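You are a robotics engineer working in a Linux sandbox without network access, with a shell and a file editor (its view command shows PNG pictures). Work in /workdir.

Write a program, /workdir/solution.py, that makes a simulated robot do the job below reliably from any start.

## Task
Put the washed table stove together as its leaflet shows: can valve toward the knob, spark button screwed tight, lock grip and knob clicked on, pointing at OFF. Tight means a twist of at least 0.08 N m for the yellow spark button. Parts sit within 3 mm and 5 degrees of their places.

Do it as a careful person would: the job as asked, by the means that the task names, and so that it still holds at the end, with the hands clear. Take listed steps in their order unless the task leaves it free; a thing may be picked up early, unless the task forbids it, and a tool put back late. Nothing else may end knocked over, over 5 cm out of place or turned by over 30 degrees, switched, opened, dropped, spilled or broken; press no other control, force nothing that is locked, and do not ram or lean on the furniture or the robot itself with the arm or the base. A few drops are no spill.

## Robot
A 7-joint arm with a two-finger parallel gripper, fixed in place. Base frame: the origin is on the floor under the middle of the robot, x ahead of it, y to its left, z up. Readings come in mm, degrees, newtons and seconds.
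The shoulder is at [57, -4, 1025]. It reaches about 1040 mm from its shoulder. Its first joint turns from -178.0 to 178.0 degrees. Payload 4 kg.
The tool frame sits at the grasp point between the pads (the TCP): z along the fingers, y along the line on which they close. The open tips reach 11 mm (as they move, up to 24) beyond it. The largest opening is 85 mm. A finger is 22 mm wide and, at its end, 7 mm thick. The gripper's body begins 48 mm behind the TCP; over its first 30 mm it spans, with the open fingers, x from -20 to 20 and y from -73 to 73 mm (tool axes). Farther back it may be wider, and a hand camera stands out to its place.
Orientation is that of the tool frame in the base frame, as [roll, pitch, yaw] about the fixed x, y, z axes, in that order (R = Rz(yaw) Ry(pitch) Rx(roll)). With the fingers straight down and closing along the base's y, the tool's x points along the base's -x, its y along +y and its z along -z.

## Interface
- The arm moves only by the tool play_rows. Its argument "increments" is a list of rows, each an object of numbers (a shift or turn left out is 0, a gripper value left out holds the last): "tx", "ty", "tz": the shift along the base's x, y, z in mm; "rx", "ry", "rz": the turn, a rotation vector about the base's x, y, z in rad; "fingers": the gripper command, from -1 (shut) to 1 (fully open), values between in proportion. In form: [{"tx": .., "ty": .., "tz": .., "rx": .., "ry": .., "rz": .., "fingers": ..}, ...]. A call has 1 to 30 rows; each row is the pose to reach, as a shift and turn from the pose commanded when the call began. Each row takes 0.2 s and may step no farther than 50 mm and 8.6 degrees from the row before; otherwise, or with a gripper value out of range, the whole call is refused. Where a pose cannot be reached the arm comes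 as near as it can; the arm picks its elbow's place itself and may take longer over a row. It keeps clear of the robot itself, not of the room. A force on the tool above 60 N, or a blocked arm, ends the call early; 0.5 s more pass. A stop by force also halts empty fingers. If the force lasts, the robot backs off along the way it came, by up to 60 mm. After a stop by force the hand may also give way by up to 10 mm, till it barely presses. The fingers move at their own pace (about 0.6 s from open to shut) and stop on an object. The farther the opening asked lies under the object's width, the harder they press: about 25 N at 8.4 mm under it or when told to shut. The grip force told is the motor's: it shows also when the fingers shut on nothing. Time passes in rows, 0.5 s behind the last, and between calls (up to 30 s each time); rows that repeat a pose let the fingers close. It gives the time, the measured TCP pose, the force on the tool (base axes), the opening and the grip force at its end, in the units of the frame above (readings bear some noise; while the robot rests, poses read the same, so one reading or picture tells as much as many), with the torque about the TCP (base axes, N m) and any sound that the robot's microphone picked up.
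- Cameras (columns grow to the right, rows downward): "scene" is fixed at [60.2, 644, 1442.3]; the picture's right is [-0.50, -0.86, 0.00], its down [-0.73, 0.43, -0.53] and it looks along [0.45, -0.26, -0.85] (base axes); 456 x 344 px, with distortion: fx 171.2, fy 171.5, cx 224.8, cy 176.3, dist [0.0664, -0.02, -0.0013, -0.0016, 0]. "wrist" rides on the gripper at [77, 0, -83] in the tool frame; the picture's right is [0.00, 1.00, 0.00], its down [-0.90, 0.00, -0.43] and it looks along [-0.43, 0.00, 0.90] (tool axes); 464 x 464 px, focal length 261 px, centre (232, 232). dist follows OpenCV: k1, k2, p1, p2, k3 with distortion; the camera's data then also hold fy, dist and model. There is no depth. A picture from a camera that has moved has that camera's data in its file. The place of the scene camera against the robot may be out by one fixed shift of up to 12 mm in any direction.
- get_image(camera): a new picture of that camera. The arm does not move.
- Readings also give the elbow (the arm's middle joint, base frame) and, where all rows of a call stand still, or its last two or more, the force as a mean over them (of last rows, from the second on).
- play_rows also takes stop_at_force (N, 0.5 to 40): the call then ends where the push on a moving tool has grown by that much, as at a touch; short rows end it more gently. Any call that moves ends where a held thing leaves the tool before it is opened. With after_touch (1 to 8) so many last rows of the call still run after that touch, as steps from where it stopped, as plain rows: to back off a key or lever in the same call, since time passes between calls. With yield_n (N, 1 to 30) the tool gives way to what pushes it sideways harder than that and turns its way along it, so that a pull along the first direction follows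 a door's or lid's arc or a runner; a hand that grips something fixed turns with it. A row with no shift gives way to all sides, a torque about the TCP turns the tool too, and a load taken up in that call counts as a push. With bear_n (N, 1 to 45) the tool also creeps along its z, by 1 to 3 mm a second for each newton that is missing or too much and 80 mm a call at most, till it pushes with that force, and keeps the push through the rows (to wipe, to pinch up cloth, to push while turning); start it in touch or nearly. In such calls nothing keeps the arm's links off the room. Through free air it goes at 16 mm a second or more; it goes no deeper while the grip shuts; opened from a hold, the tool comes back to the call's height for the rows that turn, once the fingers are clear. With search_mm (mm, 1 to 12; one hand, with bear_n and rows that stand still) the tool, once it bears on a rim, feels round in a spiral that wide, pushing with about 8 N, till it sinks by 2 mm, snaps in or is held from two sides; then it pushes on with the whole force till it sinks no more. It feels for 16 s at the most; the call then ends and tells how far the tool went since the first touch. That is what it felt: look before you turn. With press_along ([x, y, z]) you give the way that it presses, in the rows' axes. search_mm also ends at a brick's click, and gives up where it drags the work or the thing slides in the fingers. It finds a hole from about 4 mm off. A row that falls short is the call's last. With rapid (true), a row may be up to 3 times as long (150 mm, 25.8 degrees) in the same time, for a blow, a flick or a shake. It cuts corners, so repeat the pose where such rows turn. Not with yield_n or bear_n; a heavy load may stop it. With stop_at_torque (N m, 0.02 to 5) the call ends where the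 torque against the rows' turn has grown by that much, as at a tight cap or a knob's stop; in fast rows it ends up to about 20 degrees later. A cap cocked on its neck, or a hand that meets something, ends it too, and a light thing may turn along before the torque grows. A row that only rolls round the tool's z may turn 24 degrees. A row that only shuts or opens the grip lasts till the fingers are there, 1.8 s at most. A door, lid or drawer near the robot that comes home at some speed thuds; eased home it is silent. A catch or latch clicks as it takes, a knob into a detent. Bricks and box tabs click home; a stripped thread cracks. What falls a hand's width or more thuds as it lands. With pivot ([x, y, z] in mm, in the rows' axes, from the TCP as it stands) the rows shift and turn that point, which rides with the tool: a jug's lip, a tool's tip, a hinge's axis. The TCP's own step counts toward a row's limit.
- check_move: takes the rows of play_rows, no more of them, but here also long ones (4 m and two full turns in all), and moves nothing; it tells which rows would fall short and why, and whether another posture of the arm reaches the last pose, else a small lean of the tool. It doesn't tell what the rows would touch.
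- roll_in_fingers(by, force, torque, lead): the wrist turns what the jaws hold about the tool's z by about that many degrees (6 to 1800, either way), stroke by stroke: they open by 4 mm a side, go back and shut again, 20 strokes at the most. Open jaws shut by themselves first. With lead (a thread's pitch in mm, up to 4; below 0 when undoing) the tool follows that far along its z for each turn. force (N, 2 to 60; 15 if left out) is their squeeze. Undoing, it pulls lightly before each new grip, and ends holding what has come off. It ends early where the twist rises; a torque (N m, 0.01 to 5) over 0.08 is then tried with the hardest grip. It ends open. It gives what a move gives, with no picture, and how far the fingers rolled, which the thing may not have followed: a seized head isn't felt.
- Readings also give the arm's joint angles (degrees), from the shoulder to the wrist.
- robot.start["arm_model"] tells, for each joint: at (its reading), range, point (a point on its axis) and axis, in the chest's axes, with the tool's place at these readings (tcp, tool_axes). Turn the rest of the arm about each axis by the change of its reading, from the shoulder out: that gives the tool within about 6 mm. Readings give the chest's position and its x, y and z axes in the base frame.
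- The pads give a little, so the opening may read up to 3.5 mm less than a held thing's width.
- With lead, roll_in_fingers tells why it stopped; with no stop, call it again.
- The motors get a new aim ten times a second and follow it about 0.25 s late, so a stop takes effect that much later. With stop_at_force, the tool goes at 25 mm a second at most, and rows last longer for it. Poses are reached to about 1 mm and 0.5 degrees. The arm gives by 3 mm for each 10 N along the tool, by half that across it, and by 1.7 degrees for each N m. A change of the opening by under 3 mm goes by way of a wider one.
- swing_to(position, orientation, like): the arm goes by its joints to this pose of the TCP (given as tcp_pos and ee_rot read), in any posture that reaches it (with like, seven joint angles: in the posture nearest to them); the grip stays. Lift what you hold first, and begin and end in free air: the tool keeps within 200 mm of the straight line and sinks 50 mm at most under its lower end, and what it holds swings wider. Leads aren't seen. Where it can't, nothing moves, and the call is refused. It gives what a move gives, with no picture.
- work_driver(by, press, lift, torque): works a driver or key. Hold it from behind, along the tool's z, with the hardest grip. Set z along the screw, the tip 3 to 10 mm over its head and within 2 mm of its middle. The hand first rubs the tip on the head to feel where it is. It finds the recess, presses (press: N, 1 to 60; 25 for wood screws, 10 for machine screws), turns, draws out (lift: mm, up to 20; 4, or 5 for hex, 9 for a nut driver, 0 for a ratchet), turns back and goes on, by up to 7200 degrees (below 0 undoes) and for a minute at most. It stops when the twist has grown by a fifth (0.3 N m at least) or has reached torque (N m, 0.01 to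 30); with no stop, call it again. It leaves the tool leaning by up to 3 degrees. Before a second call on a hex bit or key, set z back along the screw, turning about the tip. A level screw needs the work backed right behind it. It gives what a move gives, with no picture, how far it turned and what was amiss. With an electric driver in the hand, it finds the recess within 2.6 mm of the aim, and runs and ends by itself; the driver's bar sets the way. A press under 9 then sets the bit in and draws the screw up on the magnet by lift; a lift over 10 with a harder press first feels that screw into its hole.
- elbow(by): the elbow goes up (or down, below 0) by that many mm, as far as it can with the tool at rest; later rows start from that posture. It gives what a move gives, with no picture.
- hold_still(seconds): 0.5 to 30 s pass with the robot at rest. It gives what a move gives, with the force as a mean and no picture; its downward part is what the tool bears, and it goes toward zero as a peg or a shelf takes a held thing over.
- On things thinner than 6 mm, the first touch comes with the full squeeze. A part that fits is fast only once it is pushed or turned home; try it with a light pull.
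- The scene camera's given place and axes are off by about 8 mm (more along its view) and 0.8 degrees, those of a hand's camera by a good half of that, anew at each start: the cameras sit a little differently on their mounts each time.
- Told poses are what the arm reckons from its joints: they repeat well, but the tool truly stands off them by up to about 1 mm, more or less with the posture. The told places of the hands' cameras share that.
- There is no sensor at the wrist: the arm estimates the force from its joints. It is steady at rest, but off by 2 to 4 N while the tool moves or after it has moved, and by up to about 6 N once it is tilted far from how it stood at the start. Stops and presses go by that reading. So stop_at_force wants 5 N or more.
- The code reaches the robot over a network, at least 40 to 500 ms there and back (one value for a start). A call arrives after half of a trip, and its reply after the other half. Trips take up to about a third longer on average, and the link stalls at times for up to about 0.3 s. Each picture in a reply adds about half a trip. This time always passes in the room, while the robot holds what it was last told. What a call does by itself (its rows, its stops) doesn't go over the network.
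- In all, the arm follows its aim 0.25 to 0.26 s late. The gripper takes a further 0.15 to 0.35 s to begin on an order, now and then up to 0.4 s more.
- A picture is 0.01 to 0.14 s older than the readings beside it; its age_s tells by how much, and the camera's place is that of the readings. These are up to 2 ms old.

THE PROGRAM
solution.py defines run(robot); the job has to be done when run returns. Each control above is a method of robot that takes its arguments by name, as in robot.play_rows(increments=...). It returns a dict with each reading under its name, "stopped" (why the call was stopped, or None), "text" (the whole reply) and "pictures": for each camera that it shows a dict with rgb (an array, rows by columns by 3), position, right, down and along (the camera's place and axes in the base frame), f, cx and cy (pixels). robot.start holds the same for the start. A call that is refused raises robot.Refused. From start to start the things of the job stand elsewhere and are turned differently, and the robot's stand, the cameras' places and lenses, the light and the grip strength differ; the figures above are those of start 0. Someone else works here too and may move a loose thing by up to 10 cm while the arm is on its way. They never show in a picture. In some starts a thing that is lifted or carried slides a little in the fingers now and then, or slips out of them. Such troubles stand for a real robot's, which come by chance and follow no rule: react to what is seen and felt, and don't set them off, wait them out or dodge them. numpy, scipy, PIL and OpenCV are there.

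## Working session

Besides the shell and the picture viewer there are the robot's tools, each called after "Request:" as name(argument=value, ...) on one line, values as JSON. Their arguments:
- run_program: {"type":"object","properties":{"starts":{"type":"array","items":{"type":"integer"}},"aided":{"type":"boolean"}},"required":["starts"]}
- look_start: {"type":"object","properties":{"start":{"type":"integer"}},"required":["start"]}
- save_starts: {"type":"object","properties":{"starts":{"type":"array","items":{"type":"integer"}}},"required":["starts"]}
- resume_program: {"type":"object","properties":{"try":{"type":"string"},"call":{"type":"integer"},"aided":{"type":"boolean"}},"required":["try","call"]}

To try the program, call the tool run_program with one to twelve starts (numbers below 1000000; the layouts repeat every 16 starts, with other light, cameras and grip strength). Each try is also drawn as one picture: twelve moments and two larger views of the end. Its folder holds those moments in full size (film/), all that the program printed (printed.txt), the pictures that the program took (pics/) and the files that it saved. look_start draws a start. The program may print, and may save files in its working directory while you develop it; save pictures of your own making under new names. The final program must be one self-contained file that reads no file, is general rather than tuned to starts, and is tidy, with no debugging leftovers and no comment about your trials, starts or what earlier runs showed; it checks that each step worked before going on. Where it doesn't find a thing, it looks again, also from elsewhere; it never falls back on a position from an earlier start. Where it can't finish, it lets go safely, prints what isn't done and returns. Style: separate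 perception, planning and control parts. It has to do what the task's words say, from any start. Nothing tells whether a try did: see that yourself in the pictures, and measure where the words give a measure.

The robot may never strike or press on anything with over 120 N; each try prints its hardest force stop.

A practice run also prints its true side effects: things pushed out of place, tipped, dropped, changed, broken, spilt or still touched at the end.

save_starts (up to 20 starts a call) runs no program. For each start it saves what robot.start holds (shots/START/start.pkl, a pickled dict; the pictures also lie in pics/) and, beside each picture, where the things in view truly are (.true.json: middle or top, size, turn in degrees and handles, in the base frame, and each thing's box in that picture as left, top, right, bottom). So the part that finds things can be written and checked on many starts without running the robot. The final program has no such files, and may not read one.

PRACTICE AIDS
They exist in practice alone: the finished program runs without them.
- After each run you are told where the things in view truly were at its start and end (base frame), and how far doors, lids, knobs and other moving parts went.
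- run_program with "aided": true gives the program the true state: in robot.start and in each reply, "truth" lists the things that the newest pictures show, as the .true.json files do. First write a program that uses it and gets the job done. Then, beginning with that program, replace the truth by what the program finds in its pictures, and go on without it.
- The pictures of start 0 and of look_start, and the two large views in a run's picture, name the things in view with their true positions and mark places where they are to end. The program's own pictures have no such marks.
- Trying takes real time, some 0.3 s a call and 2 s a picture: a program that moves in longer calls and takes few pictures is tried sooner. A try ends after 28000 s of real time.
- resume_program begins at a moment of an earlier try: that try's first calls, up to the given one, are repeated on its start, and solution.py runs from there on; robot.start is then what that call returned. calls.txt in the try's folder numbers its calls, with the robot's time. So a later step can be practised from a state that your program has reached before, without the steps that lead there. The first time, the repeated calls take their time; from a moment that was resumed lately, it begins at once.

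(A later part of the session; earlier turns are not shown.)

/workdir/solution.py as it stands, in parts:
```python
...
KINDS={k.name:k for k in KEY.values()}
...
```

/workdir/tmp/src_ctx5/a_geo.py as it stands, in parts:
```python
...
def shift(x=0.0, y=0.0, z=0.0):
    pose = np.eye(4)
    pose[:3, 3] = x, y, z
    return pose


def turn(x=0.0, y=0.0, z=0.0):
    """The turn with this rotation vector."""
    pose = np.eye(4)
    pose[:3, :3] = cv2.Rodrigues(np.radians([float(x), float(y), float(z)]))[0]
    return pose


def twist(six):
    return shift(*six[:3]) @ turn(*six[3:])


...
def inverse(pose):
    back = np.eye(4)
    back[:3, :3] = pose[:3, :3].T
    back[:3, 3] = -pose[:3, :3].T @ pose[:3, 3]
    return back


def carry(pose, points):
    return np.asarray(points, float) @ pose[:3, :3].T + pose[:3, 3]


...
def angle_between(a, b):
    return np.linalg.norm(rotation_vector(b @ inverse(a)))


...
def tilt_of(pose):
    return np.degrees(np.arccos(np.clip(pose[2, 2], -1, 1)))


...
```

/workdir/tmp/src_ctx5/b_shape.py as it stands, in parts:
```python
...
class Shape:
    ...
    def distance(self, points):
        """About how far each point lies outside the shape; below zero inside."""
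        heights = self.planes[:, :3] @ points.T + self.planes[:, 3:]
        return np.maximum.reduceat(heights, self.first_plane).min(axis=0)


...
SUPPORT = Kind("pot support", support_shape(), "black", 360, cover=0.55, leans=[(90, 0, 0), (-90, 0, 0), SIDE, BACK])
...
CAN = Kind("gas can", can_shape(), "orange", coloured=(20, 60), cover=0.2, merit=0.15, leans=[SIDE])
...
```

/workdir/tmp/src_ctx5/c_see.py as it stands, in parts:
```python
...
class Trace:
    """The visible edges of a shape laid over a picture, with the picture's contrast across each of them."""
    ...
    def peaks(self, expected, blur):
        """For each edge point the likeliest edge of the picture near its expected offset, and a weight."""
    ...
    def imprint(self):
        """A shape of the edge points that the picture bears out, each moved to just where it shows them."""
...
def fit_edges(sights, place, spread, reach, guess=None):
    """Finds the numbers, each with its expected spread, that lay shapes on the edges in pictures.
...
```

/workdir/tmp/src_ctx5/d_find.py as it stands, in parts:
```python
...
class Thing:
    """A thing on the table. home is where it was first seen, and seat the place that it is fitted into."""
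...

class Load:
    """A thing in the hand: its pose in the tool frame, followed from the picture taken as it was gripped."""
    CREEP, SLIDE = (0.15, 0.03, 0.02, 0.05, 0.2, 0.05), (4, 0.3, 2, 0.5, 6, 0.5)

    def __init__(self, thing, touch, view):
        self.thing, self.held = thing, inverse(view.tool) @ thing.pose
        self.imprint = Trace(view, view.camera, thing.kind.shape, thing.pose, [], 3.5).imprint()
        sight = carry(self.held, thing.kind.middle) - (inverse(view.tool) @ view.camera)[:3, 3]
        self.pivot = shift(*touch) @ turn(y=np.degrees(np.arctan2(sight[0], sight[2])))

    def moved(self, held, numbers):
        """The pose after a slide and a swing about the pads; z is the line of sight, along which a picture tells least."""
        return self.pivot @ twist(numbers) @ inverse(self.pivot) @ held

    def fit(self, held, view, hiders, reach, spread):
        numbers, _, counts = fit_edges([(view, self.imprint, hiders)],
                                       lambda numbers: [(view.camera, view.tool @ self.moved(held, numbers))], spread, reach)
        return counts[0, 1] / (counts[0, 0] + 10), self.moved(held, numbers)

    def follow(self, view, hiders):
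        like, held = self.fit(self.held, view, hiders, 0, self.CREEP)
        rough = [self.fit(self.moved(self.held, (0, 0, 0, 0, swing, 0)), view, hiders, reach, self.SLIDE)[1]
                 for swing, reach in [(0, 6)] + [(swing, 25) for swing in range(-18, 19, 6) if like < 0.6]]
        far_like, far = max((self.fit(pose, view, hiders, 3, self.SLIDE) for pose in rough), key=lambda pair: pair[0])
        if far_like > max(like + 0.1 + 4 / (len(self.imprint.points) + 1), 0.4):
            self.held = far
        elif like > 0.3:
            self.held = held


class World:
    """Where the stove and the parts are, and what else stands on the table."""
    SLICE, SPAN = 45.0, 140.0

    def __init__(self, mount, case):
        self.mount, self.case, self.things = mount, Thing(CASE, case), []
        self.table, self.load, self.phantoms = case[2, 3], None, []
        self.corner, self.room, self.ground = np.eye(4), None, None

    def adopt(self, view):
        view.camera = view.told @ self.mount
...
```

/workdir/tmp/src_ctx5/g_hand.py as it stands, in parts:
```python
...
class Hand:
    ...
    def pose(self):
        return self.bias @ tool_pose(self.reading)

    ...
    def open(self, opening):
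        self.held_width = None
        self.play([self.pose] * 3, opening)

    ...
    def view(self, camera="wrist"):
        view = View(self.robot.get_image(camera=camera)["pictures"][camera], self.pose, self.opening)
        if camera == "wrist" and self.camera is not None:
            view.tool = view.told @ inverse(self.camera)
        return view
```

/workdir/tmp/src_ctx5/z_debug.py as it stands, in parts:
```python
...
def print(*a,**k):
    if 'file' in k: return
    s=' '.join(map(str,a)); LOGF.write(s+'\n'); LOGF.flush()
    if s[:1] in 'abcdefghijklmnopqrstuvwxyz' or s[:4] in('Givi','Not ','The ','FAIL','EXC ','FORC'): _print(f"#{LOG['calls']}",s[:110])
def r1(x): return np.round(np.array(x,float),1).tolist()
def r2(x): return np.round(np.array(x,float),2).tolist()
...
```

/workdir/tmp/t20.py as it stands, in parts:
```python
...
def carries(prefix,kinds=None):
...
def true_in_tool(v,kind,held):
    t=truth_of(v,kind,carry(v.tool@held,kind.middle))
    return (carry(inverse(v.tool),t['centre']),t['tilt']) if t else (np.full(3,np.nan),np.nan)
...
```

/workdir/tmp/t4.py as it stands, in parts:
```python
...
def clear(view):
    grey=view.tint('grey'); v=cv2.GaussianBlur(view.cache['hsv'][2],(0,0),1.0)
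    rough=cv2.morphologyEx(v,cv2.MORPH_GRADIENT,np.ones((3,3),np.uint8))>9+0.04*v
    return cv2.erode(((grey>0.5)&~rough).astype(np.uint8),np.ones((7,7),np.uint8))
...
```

```bash
cd /workdir; python - <<'EOF'
p='src/d_find.py'; s=open(p).read()
old=s[s.index('class Load:'):s.index('class World:')]
new='''class Load:
    """A thing in the hand: its pose in the tool frame, followed from the picture taken as it was gripped."""
    CREEP, SLIDE = (0.1, 0.03, 0.1, 0.05, 0.2, 0.05, 0.4), (0.6, 0.3, 4, 0.5, 4, 0.5, 0.4)

    def __init__(self, thing, touch, view):
        self.thing, self.touch = thing, touch
        self.held = self.gripped = inverse(view.tool) @ thing.pose
        self.imprint = Trace(view, view.camera, thing.kind.shape, thing.pose, [], 3.5).imprint()
        self.half_width = np.abs(carry(self.held, thing.kind.corners)[:, 1]).max()

    def fit(self, held, view, hiders, reach, spread, slide=0, swing=0):
        """Fits a slide (z is down) and a swing about the pads; returns how well the view bears it out, and the pose.

        The last number widens the thing: a bright background eats into its outline, which would pass for distance.
        """
        pivot = shift(*self.touch) @ turn(y=np.degrees(np.arctan2(-view.tool[2, 0], -view.tool[2, 2])))

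        def moved(numbers):
            return pivot @ twist(numbers[:6]) @ inverse(pivot) @ held

        def shown(numbers):
            return view.tool @ np.diag([1, 1 + numbers[6] / self.half_width, 1, 1]) @ moved(numbers)

        numbers = fit_edges([(view, self.imprint, hiders)], lambda numbers: [(view.camera, shown(numbers))], spread, reach,
                            np.array([0, 0, slide, 0, swing, 0, 0], float))[0]
        trace = Trace(view, view.camera, self.imprint, shown(numbers), hiders, 3.5)
        offsets, strength = trace.peaks(np.zeros(len(trace.points)), 1.0)
        telling = 0.1 + trace.normals[:, 1] ** 2
        like = telling @ (strength * np.exp(-(offsets / 1.5) ** 2)) / (telling.sum() + 3)
        return like - 0.015 * np.hypot(min(numbers[2], numbers[2] / 8), numbers[4] / 2), moved(numbers)

    def follow(self, view, hiders):
        like, held = max((self.fit(pose, view, hiders, 0, self.CREEP) for pose in (self.held, self.gripped)),
                         key=lambda fit: fit[0])
        starts = [(6, 0, 0), (25, 0, 0)] + [(4, slide, swing) for slide in (0, 4, 8) for swing in (-8, -4, 0, 4, 8)]
        far_like, far = max((self.fit(self.held, view, hiders, reach, self.SLIDE, slide, swing)
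                             for reach, slide, swing in starts), key=lambda fit: fit[0])
        if far_like > max(like + 0.12, 0.3):
            self.held = far
        elif like > 0.25:
            self.held = held


'''
open(p,'w').write(s.replace(old,new))
EOF
cat > tmp/t21.py <<'EOF'
# replay the tracker on recorded carries; real and made-up slides
from t20 import *
import time
kinds=[KINDS[k] for k in KINDS if any(w in k for w in sys.argv[2].split(','))] if len(sys.argv)>2 and sys.argv[2]!='all' else None
FIT=[]; old=Load.fit
def spy(s,*a): r=old(s,*a); FIT.append(r); return r
Load.fit=spy; rng=np.random.default_rng(0); E={}
def foot(k,held): return carry(held,(12,0,0) if k is SUPPORT else (0,0,0))
for name,c0,L0,v0,seq in carries(sys.argv[1],kinds):
    k=L0.thing.kind; th=Thing(k,v0.tool@L0.held); touch=L0.touch if hasattr(L0,'touch') else L0.pivot[:3,3]
    L=Load(th,touch,v0); p0,_=true_in_tool(v0,k,L.held); out=[]; flag=False; slid=False
    for c,v,h in seq[:int(os.environ.get('N',8))]:
        FIT.clear(); L.follow(v,h); p,tl=true_in_tool(v,k,L.held); dt=(v.tool[:3,:3]@(p-p0))[2]; d=v.tool[:3,:3]@(carry(L.held,k.middle)-carry(L.gripped,k.middle))
        f=any(L.held is x[1] for x in FIT[2:]); bad=abs(tilt_of(v.tool@L.held)-tl)>1.8 or (k is not CAN and abs(d[2]-dt)>1.8); flag|=f or bad; slid|=dt<-2
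        out.append(f"#{c}{'S' if f else ''}{'!' if bad else ''} {max(FIT[0][0],FIT[1][0]):.2f}/{max(x[0] for x in FIT[2:]):.2f} h{np.hypot(*d[:2]):.1f} z{d[2]:.1f}/{dt:.1f} t{tilt_of(v.tool@L.held):.0f}/{tl}")
    if flag: print(name,k.name,len(L.imprint.points),' | '.join(out),flush=True)
    if slid or len(seq)<2: continue
    for _ in range(int(os.environ.get('M',2))):
        L=Load(th,touch,v0); good=L.held; sl,sw=rng.uniform(2,7),rng.normal(0,3.5); v=seq[0][1]
        piv=shift(*touch)@turn(y=np.degrees(np.arctan2(-v.tool[2,0],-v.tool[2,2]))); L.held=L.gripped=inverse(piv@twist([rng.normal(0,.4),0,sl,0,sw,0])@inverse(piv))@good
        for c,v,h in seq[:2]: L.follow(v,h)
        e=v.tool[:3,:3]@(foot(k,L.held)-foot(k,good)); E.setdefault(k.name,[]).append((np.hypot(*e[:2]),abs(e[2]),angle_between(L.held,good)))
        if np.hypot(*e[:2])>1.5: print('   synth',name,k.name,c0,len(L.imprint.points),r1([sl,sw]),'err',r1(e),round(angle_between(L.held,good),1))
for k,e in E.items(): e=np.array(e); print(k,len(e),'median',r2(np.median(e,0)),'p90',r2(np.percentile(e,90,0)),'max',r1(e.max(0)))
EOF
cd tmp; time OMP_NUM_THREADS=1 timeout 550 python t21.py 018 support
```

```text
16 pot support 25 #150S 0.51/0.73 h0.9 z-0.3/-0.4 t1/0 | #152 0.56/0.61 h0.0 z0.0/0.5 t0/0 | #155S 0.42/0.58 h0.1 z0.5/-0.2 t2/0
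   synth 16 pot support 144 25 [5.2, -0.5] err [-0.1, 2.3, 5.5] 1.0
   synth 16 pot support 144 25 [2.1, -1.9] err [-0.1, 2.4, 3.4] 3.6
   synth 16 pot support 169 29 [5.0, 3.3] err [1.5, -0.1, 4.2] 1.5
   synth 16 pot support 210 38 [6.3, -0.8] err [-1.9, 0.0, 1.9] 2.9
   synth 19 pot support 136 29 [3.2, -0.0] err [-0.0, 2.0, 1.3] 2.9
   synth 19 pot support 187 48 [4.9, 1.2] err [-3.1, -0.1, 1.5] 6.6
21 pot support 17 #132 0.55/0.59 h0.0 z0.0/-0.1 t0/1 | #134S! 0.46/0.63 h0.8 z-1.4/0.2 t4/0 | #137! 0.22/0.22 h0.8 z-1.4/0.0 t4/0
   synth 21 pot support 128 17 [4.2, -2.2] err [0.0, 3.2, 2.6] 7.4
   synth 21 pot support 128 17 [7.0, -2.3] err [0.0, 3.8, 5.5] 8.4
   synth 21 pot support 175 47 [5.6, 2.2] err [-5.1, 0.0, 3.0] 11.2
22 pot support 47 #227S 0.50/0.66 h0.2 z-1.5/-0.9 t1/0 | #229 0.71/0.72 h0.2 z-1.5/-0.1 t2/0 | #232 0.66/0.69 h0.2 z-1.5/-0.3 t2/0
23 pot support 47 #194S 0.17/0.56 h0.7 z-4.2/-4.4 t4/5 | #196 0.53/0.54 h0.7 z-4.2/-5.0 t3/4 | #199 0.42/0.45 h0.7 z-4.2/-5.4 t4/5 | #202S 0.42/0.56 h0.6 z-4.6/-4.8 t15/15 | #205 0.56/0.55 h0.6 z-4.6/-5.5 t15/15 | #208 0.50/0.49 h0.6 z-4.6/-5.3 t15/15 | #211 0.55/0.55 h0.6 z-4.6/-5.1 t14/14 | #214 0.50/0.50 h0.6 z-4.6/-4.7 t14/14
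   synth 28 pot support 184 47 [2.4, 10.7] err [-3.7, 0.1, 0.7] 6.7
28 pot support 52 #213S 0.24/0.71 h0.0 z-3.2/-3.1 t1/2 | #215 0.76/0.76 h0.0 z-3.2/-2.9 t1/2 | #218 0.63/0.63 h0.0 z-3.2/-3.1 t1/2
   synth 29 pot support 173 52 [4.4, -4.4] err [-2.8, -0.2, 3.0] 4.8
   synth 29 pot support 173 52 [6.8, -3.4] err [-3.8, -0.4, 4.1] 6.1
31 pot support 85 #180 0.63/0.74 h0.0 z-0.0/0.3 t0/0 | #182 0.47/0.50 h0.0 z-0.0/0.4 t0/0 | #185S! 0.29/0.74 h1.2 z-3.1/-2.6 t9/2 | #187S 0.48/0.72 h0.5 z-2.0/-3.0 t1/2 | #189 0.79/0.80 h0.5 z-2.0/-2.1 t1/2 | #191 0.75/0.76 h0.6 z-2.0/-2.7 t1/2 | #193 0.61/0.67 h0.6 z-2.0/-2.8 t1/0 | #195 0.60/0.63 h0.5 z-2.0/-2.8 t2/4
31 pot support 82 #300 0.62/0.63 h0.0 z-0.0/-0.3 t1/1 | #303 0.63/0.63 h0.0 z-0.0/-0.3 t0/0 | #305 0.71/0.76 h0.0 z0.0/-0.2 t0/0 | #307 0.71/0.76 h0.0 z0.0/0.5 t0/0 | #309 0.69/0.73 h0.0 z-0.0/-0.5 t0/0 | #311 0.64/0.64 h0.0 z-0.0/0.5 t0/0 | #313S! 0.36/0.54 h0.9 z-0.5/-0.3 t7/0 | #316 0.48/0.45 h0.0 z0.0/-0.4 t9/9
31 pot support 81 #421 0.64/0.71 h0.0 z-0.0/0.1 t0/0 | #423 0.63/0.63 h0.0 z0.0/-0.3 t15/15 | #426 0.63/0.64 h0.0 z0.0/-0.2 t15/15 | #428 0.68/0.68 h0.0 z-0.0/0.6 t15/15 | #430 0.66/0.66 h0.0 z-0.0/0.4 t15/15 | #432 0.67/0.67 h0.0 z-0.0/-0.4 t15/15 | #434S 0.26/0.67 h0.3 z-6.8/-6.4 t11/11 | #436 0.50/0.59 h0.8 z-6.8/-6.1 t2/2
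pot support 90 median [0.34, 0.31, 0.31] p90 [2.01, 2.67, 2.86] max [5.1, 6.4, 11.2]
real	0m56.622s
user	0m56.055s
sys	0m0.194s
```

```bash
cd /workdir && wc -l src/* && ls
```

```text
    96 src/a_geo.py
   299 src/b_shape.py
   192 src/c_see.py
   550 src/d_find.py
    96 src/e_arm.py
   328 src/f_plan.py
    97 src/g_hand.py
   346 src/h_job.py
    14 src/y_pack.txt
   129 src/z_debug.py
  2147 total
ex1.py
ex2.py
ex3.py
explib.py
kin.py
lg.sh
mk.py
pics
pr.sh
runs
shots
solution.py
src
start0
tmp
```

```bash
cd /workdir && cat src/h_job.py
```

```text
SURVEY = [(220, -20), (470, -20), (470, -210), (220, -210), (-50, -210), (-320, -210), (-320, -20)]
HOPS = [(0, 0), (1.2, 0), (-1.2, 0), (0, 1.1), (0, -1.1), (2.4, 0), (-2.4, 0), (1.2, 1.1), (-1.2, -1.1), (1.2, -1.1),
        (-1.2, 1.1), (0, 2.2), (0, -2.2)]
STEPS = [PAN, HEAD, CAP, RING, SUPPORT, CRADLE, CAN, COVER, BATTERY, BUTTON, LOCK, KNOB]
HELD_BY = {PAN: HEAD, HEAD: CAP, CRADLE: CAN, CAN: COVER, BATTERY: BUTTON, BUTTON: BUTTON}


class Job:
    def __init__(self, robot):
        self.hand, self.arm = Hand(robot), Arm(robot.start)
        self.world = self.planner = self.plan = None

    # ---- moving about

    def glide(self, goal):
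        self.hand.play(through([self.arm.within_reach(pose) for pose in crossing(self.arm, self.hand.pose, goal, 38)]))

    def straighten(self, drift=20):
        """Swings the elbow back upright, in steps so small that the tool stays where it is."""
        pose, joints = self.hand.pose, np.array(self.hand.reading["joint angles"])
        if abs(wrap(joints[2])) > drift:
            for share in np.linspace(0, 1, int(abs(wrap(joints[2])) / 28) + 2)[1:]:
                self.hand.swing(pose, joints + share * wrap(self.arm.joints(pose) - joints))

    def travel(self, goal, opening=None):
        """Goes to the lowest clear pose above the goal."""
        hand, widest = self.hand, max(self.hand.opening, opening or 0)
        goal = self.planner.above(goal, widest)
        for drift in (25, 0, 0):
            self.straighten(drift)
            hand.follow(self.planner.route(hand.pose, goal, widest), opening)
            if gap(hand.pose, goal) < 8 and angle_between(hand.pose, goal) < 3:
                return self.straighten()
        raise Trouble("the arm fell short")

    def rise(self):
        """Draws the hand clear of what is round it, gently at first."""
        hand, world = self.hand, self.world
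        way = UP if world.load else self.planner.way_out(hand.pose, hand.opening, world.all_but())[0]
        first = shift(*(way * (15 if way is UP else 35))) @ hand.pose
        if hand.play(between(hand.pose, first, 4), stop_at_force=25) and world.load:
            raise Trouble("it is stuck")
        hand.follow(through([hand.pose, self.planner.above(first, hand.opening)], 25))

    # ---- looking

    def look(self):
        return self.world.adopt(self.hand.view())

    def look_at_load(self):
        world, view = self.world, self.look()
        world.load.follow(view, world.hiders(self.hand.pose[:3, 3]))
        return world.adopt(view)

    def look_round(self, point, distance=280):
        views = []
        for side, lean in ((-25, 10), (0, 45), (25, 10)):
            self.travel(self.arm.viewpoint(point, distance, side, lean=lean), 85)
            views.append(self.look())
        return views

    def glimpses(self):
        """Views of the stove with its rough pose: first from where the scene camera shows red, then from all round."""
        places = [reddest_place(self.hand.view("scene"))]
        places += [carry(turn(z=bearing), (550, 0, TABLE_GUESS)) for bearing in (0, 50, 100, -50, -100)]
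        for near in places:
            for distance in (370, 400, 340):
                if near is not None:
                    pose = self.arm.viewpoint(near, distance)
                    self.hand.swing(pose, self.arm.joints(pose))
                    view = self.hand.view()
                    near = reddest_place(view)
                    if near is not None and (case := find_case(view, near)) is not None:
                        yield view, case

    def find_stove(self):
        """Locates the stove and calibrates the hand's camera on it; returns the views."""
        for first, case in self.glimpses():
            views = [first]
            for distance, side, roll, lean in ((300, 30, 0, 25), (230, 0, 100, 0), (230, 0, -100, 0), (300, -30, 0, 25)):
                self.glide(self.arm.viewpoint(carry(case, (0, -20, 60)), distance, side, roll, lean))
                views.append(self.hand.view())
            if calibration := calibrate(views, case):
                self.world = World(*calibration)
                self.planner = Planner(self.arm, self.world)
                return [self.world.adopt(view) for view in views]
        raise Failure("the stove is not to be found")

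    def survey(self):
        views = self.find_stove()
        world = self.world
        for x, y in SURVEY:
            self.glide(self.arm.viewpoint(carry(world.case.pose, (x, y, 0)), 370))
            views.append(self.look())
        self.hand.camera, self.hand.bias = reconcile(views)
        world.take_stock(views)
        world.map_obstacles(views)
        world.things += [Thing(kind, world.case.pose, lost=True) for kind in STEPS
                         for _ in range(LOOSE[kind] - sum(thing.kind is kind for thing in world.things))]

    def look_past_load(self):
        """Views from where the load hides least of the stove."""
        world, start, view, views = self.world, self.hand.pose, self.look(), []
        steps = [np.array([x, y, 110.0]) for x, y in itertools.product(range(-210, 211, 70), repeat=2)]
        steps = sorted((step for step in steps if self.arm.strain(shift(*step) @ start) < 2),
                       key=lambda step: -world.shown(world.case, view, step))
        while steps and len(views) < 3:
            self.travel(shift(*steps[0]) @ start)
            views.append(self.look_at_load())
            steps = [step for step in steps if np.linalg.norm(step - steps[0]) > 90]
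        return views

    def find_stove_again(self):
        world = self.world
        for distance in (330, 400):
            views = self.look_past_load() if world.load else self.look_round(world.case.middle, distance)
            if world.refit(world.case, views, 5, (1, 1, 0, 0, 0, 0.3)) or world.recover_case(views):
                return
        raise Trouble("the stove is not in sight")

    def recover(self, views, point):
        """Searches the views for each lost thing, the largest first."""
        world = self.world
        for thing in sorted((thing for thing in world.things if thing.lost), key=lambda thing: -thing.kind.radius):
            seats = seats_for(thing.kind, world, 1) if thing.kind in self.due()[:1] else []
            if world.recover(thing, views, point, [seated(seat) for seat in seats]):
                thing.seat = next((seat for seat in seats if thing.kind.fits(thing.pose, seated(seat))), None)

    def review(self, point, distance=280):
        """Looks afresh at what is round a point, and searches there for what is no longer where it was."""
        world, point = self.world, np.r_[point[:2], self.world.table + 40]
        views = self.look_round(point, distance)
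        if world.in_sight(world.case, views) and not world.refit(world.case, views, 5, (1, 1, 0, 0, 0, 0.3)):
            self.find_stove_again()
        self.recover(views, point)
        fitted = [thing.kind for thing in world.things if thing.seat]
        moved = [thing for thing in world.near(point, 130, world.case)
                 if not (thing.seat and HELD_BY.get(thing.kind) in fitted) and world.in_sight(thing, views)
                 and not (world.sits(thing, seated(thing.seat), views) if thing.seat else world.refit(thing, views))]
        for thing in moved:
            thing.lost, thing.seat = True, None
        if moved:
            self.recover(views, point)

    def seek(self, thing):
        """Searches the table for a lost thing, from where it was last seen outward."""
        places = [carry(self.world.case.pose, (x, y, 0)) for x, y in SURVEY + [(-75, 0), (75, 0)]]
        places.sort(key=lambda place: np.linalg.norm(place - thing.middle))
        for distance, place in itertools.product((280, 220), places):
            self.review(place, distance)
            if not thing.lost:
                return
        raise Failure(f"the {thing.kind.name} is not to be found")

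    # ---- handling

    def pick(self, plan):
        hand, world, thing, grip = self.hand, self.world, plan.thing, plan.grip
        way = self.planner.way_out(thing.pose @ grip.tool, grip.wide, world.all_but())[0]

        def hovering(height):
            tool, top = thing.pose @ grip.tool, carry(thing.pose, thing.kind.corners)[:, 2].max()
            lowest = carry(tool, (0, 0, tip_reach(grip.wide)))[2] - 11 * np.hypot(*tool[:2, 2])
            return shift(*(way * (top + height - lowest) / way[2])) @ tool

        self.travel(hovering(12), grip.wide)
        for height in (12, 6):
            view = self.look()
            if world.in_sight(thing, [view]) and not world.refit(thing, [view]) and not thing.doubted:
                thing.doubted = True
                raise Trouble("it is not where it was")
            hand.move(hovering(height))
        tool, thing.doubted = thing.pose @ grip.tool, False
        if hand.feel(tool, 4, way) or not hand.grip(grip.width):
            self.planner.failed.append(tool)
            world.phantoms += [thing.middle] * (hand.opening < 1)
            hand.open(grip.wide)
            raise Trouble("the fingers did not get hold of it")
        view = self.look()
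        world.refit(thing, [view], 5, (0.3, 0.3, 0.02, 0.1, 0.1, 0.5) if world.rested(thing.kind, thing.pose) is not None
                    else (1, 1, 0.7, 2, 2, 2))
        world.load = Load(thing, carry(inverse(grip.tool), grip.touch), view)
        self.rise()

    def tool_at(self, seat, height, aside=(0, 0)):
        """The pose that holds the load so far above its seat, and so far along and across the pads."""
        tool = seated(seat, height) @ inverse(self.world.load.held)
        across = unit(tool[:3, 1] * [1, 1, 0])
        return shift(*(aside[0] * np.cross([0, 0, 1], across) + aside[1] * across)) @ tool

    def sight_seat(self, seat, views, anchor):
        """Follows the stove and the bearer of the seat; returns False if the newest view denies the stove's place."""
        world = self.world
        world.place(world.case, anchor)
        shown = [world.shown(world.case, view) for view in views]
        if shown[-1] > 30 and not world.refit(world.case, views[-1:], 4, (0.3, 0.3, 0, 0, 0, 0.1), 0.0):
            return False
        if sum(shown) > 150:
            world.refit(world.case, views, 5, (0.3, 0.3, 0, 0, 0, 0.1))
        else:
            world.refit(world.case, views, 0, (0.1, 0.1, 0, 0, 0, 0.03))
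        if seat.host is not world.case:
            world.refit(seat.host, views, 3, (0.3, 0.3, 0, 0, 0, 0.2), 0.4)
        return True

    def approach(self, seat, sure=False):
        """Brings the load right over its seat."""
        self.travel(self.tool_at(seat, seat.entry + 15))
        views, anchor = [], self.world.case.pose
        for height in (seat.entry + 12, seat.entry + 4):
            views.append(self.look_at_load())
            if seat.host and not self.sight_seat(seat, views, anchor) and not sure:
                self.rise()
                self.find_stove_again()
                return self.approach(seat, True)
            self.hand.move(self.tool_at(seat, height))

    def insert(self, plan, hops):
        """Sinks the load into its seat, a little aside each time that it meets a rim; returns whether it is in."""
        hand, load, seat, kind = self.hand, self.world.load, plan.seat, plan.thing.kind
        clicks = seat.host and kind in (LOCK, KNOB)
        for k, aside in enumerate(hops):
            if k:
                raised = shift(z=self.tool_at(seat, seat.entry + 8)[2, 3] - hand.pose[2, 3]) @ hand.pose
                hand.play(between(hand.pose, raised, 10) + between(raised, self.tool_at(seat, seat.entry + 4, aside), 2))
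            hand.sounds.clear()
            hand.feel(self.tool_at(seat, plan.drop or (-6 if clicks else -2), aside), 1.5)
            self.look_at_load()
            short = (carry(hand.pose @ load.held, kind.corners) - carry(seated(seat, plan.drop), kind.corners))[:, 2].max()
            if "snap" in hand.sounds if clicks else short < seat.caught:
                return True
        return False

    def put(self, plan):
        hand, world, seat = self.hand, self.world, plan.seat
        self.approach(seat)
        if not self.insert(plan, HOPS[:5]):
            self.rise()
            self.find_stove_again()
            self.approach(seat, True)
            if not self.insert(plan, HOPS):
                raise Trouble("it does not go in")
        hand.open(plan.grip.loose)
        plan.thing.pose, world.load = seated(seat), None
        if plan.thing.kind is BUTTON and seat.host:
            self.screw(plan)
        self.rise()
        hand.open(85)

    def screw(self, plan):
        """Screws the button tight; undoes it again if it jams early or never gets tight."""
        hand, rolled = self.hand, 0
        for tips in (81, 79.5, 78.5, 78.5, 78.5):
            hand.open(plan.grip.loose + 4)
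            hand.move(flat(*plan.thing.pose[:2, 3], self.world.table + tips + tip_reach(plan.grip.width),
                           yaw_of(hand.pose) + 180) @ DOWN)
            stopped = hand.call("roll_in_fingers", by=800, force=25, torque=0.15, lead=1.5)
            rolled += hand.reading["fingers rolled"]
            if stopped and hand.reading["fingers rolled"] < 60 and rolled > 500:
                return
        hand.call("roll_in_fingers", by=-1800, force=25, lead=-1.5)
        hand.open(plan.grip.loose)
        raise Trouble("it does not screw in")

    def check(self, plan):
        """Notes the part as fitted if a picture shows it in its seat; the button has shown that by getting tight."""
        world, thing, seat, views = self.world, plan.thing, plan.seat, [self.look()]
        world.refit(world.case, views, 5, (0.5, 0.5, 0, 0, 0, 0.2), 0.5)
        if world.sits(thing, seated(seat), views) and "pop" not in self.hand.sounds or thing.kind is BUTTON:
            thing.seat = seat

    def let_go(self):
        """Sets a held part down in a free place, and draws the hand clear."""
        hand, world, plan = self.hand, self.world, self.plan
        if world.load and hand.held_width:
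            try:
                self.rise()
                self.put(self.planner.aside(plan.thing, plan.grip._replace(tool=inverse(world.load.held)))
                         or plan._replace(seat=Seat(None, plan.thing.pose, 0, np.inf), drop=0))
            except Trouble:
                if hand.held_width:
                    hand.feel(shift(z=-200) @ hand.pose, 5)
        if world.load:
            plan.thing.pose, plan.thing.lost, world.load = hand.pose @ world.load.held, True, None
        hand.open(max(plan.grip.loose, hand.opening))
        self.rise()

    # ---- the job

    def due(self):
        """The kinds of which a part is still to be fitted, in the leaflet's order."""
        if not self.world or not self.world.things:
            return STEPS
        return [kind for kind in STEPS if any(thing.kind is kind and not thing.seat for thing in self.world.things)]

    def attempt(self, kind):
        """Tries to bring a part of this kind to its seat or nearer to it; an unfinished plan is cleared up first."""
        things = [thing for thing in self.world.things if thing.kind is kind and not thing.seat]
        if self.plan:
            self.let_go()
            point, self.plan = self.plan.thing.middle, None
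            self.review(point)
        elif any(thing.lost for thing in things):
            self.seek(next(thing for thing in things if thing.lost))
        elif plan := self.planner.next_move(kind):
            self.plan = plan
            self.pick(plan)
            self.put(plan)
            self.plan = None
            if plan.seat.host:
                self.check(plan)
            if not plan.thing.seat:
                plan.thing.lost = True
                self.review(plan.thing.middle)
        else:
            things[0].lost = True
            self.review(things[0].middle)

    def assemble(self):
        attempts = Counter()
        while self.due():
            kind = self.due()[0]
            attempts[kind] += 1
            if attempts[kind] > 12 + 4 * LOOSE[kind]:
                raise Failure(f"the {kind.name} could not be fitted")
            try:
                self.attempt(kind)
                if not self.due():
                    self.review(self.world.case.middle)
            except Trouble as trouble:
                print(f"{kind.name}: {trouble}")


def run(robot):
    job = Job(robot)
    try:
        job.survey()
        job.assemble()
    except (Trouble, Failure) as reason:
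        print(f"Giving up: {reason}.")
        with contextlib.suppress(Trouble):
            if job.plan:
                job.let_go()
    print("Not fitted: " + ", ".join(kind.name for kind in job.due()) if job.due() else "The stove is put together.")
```

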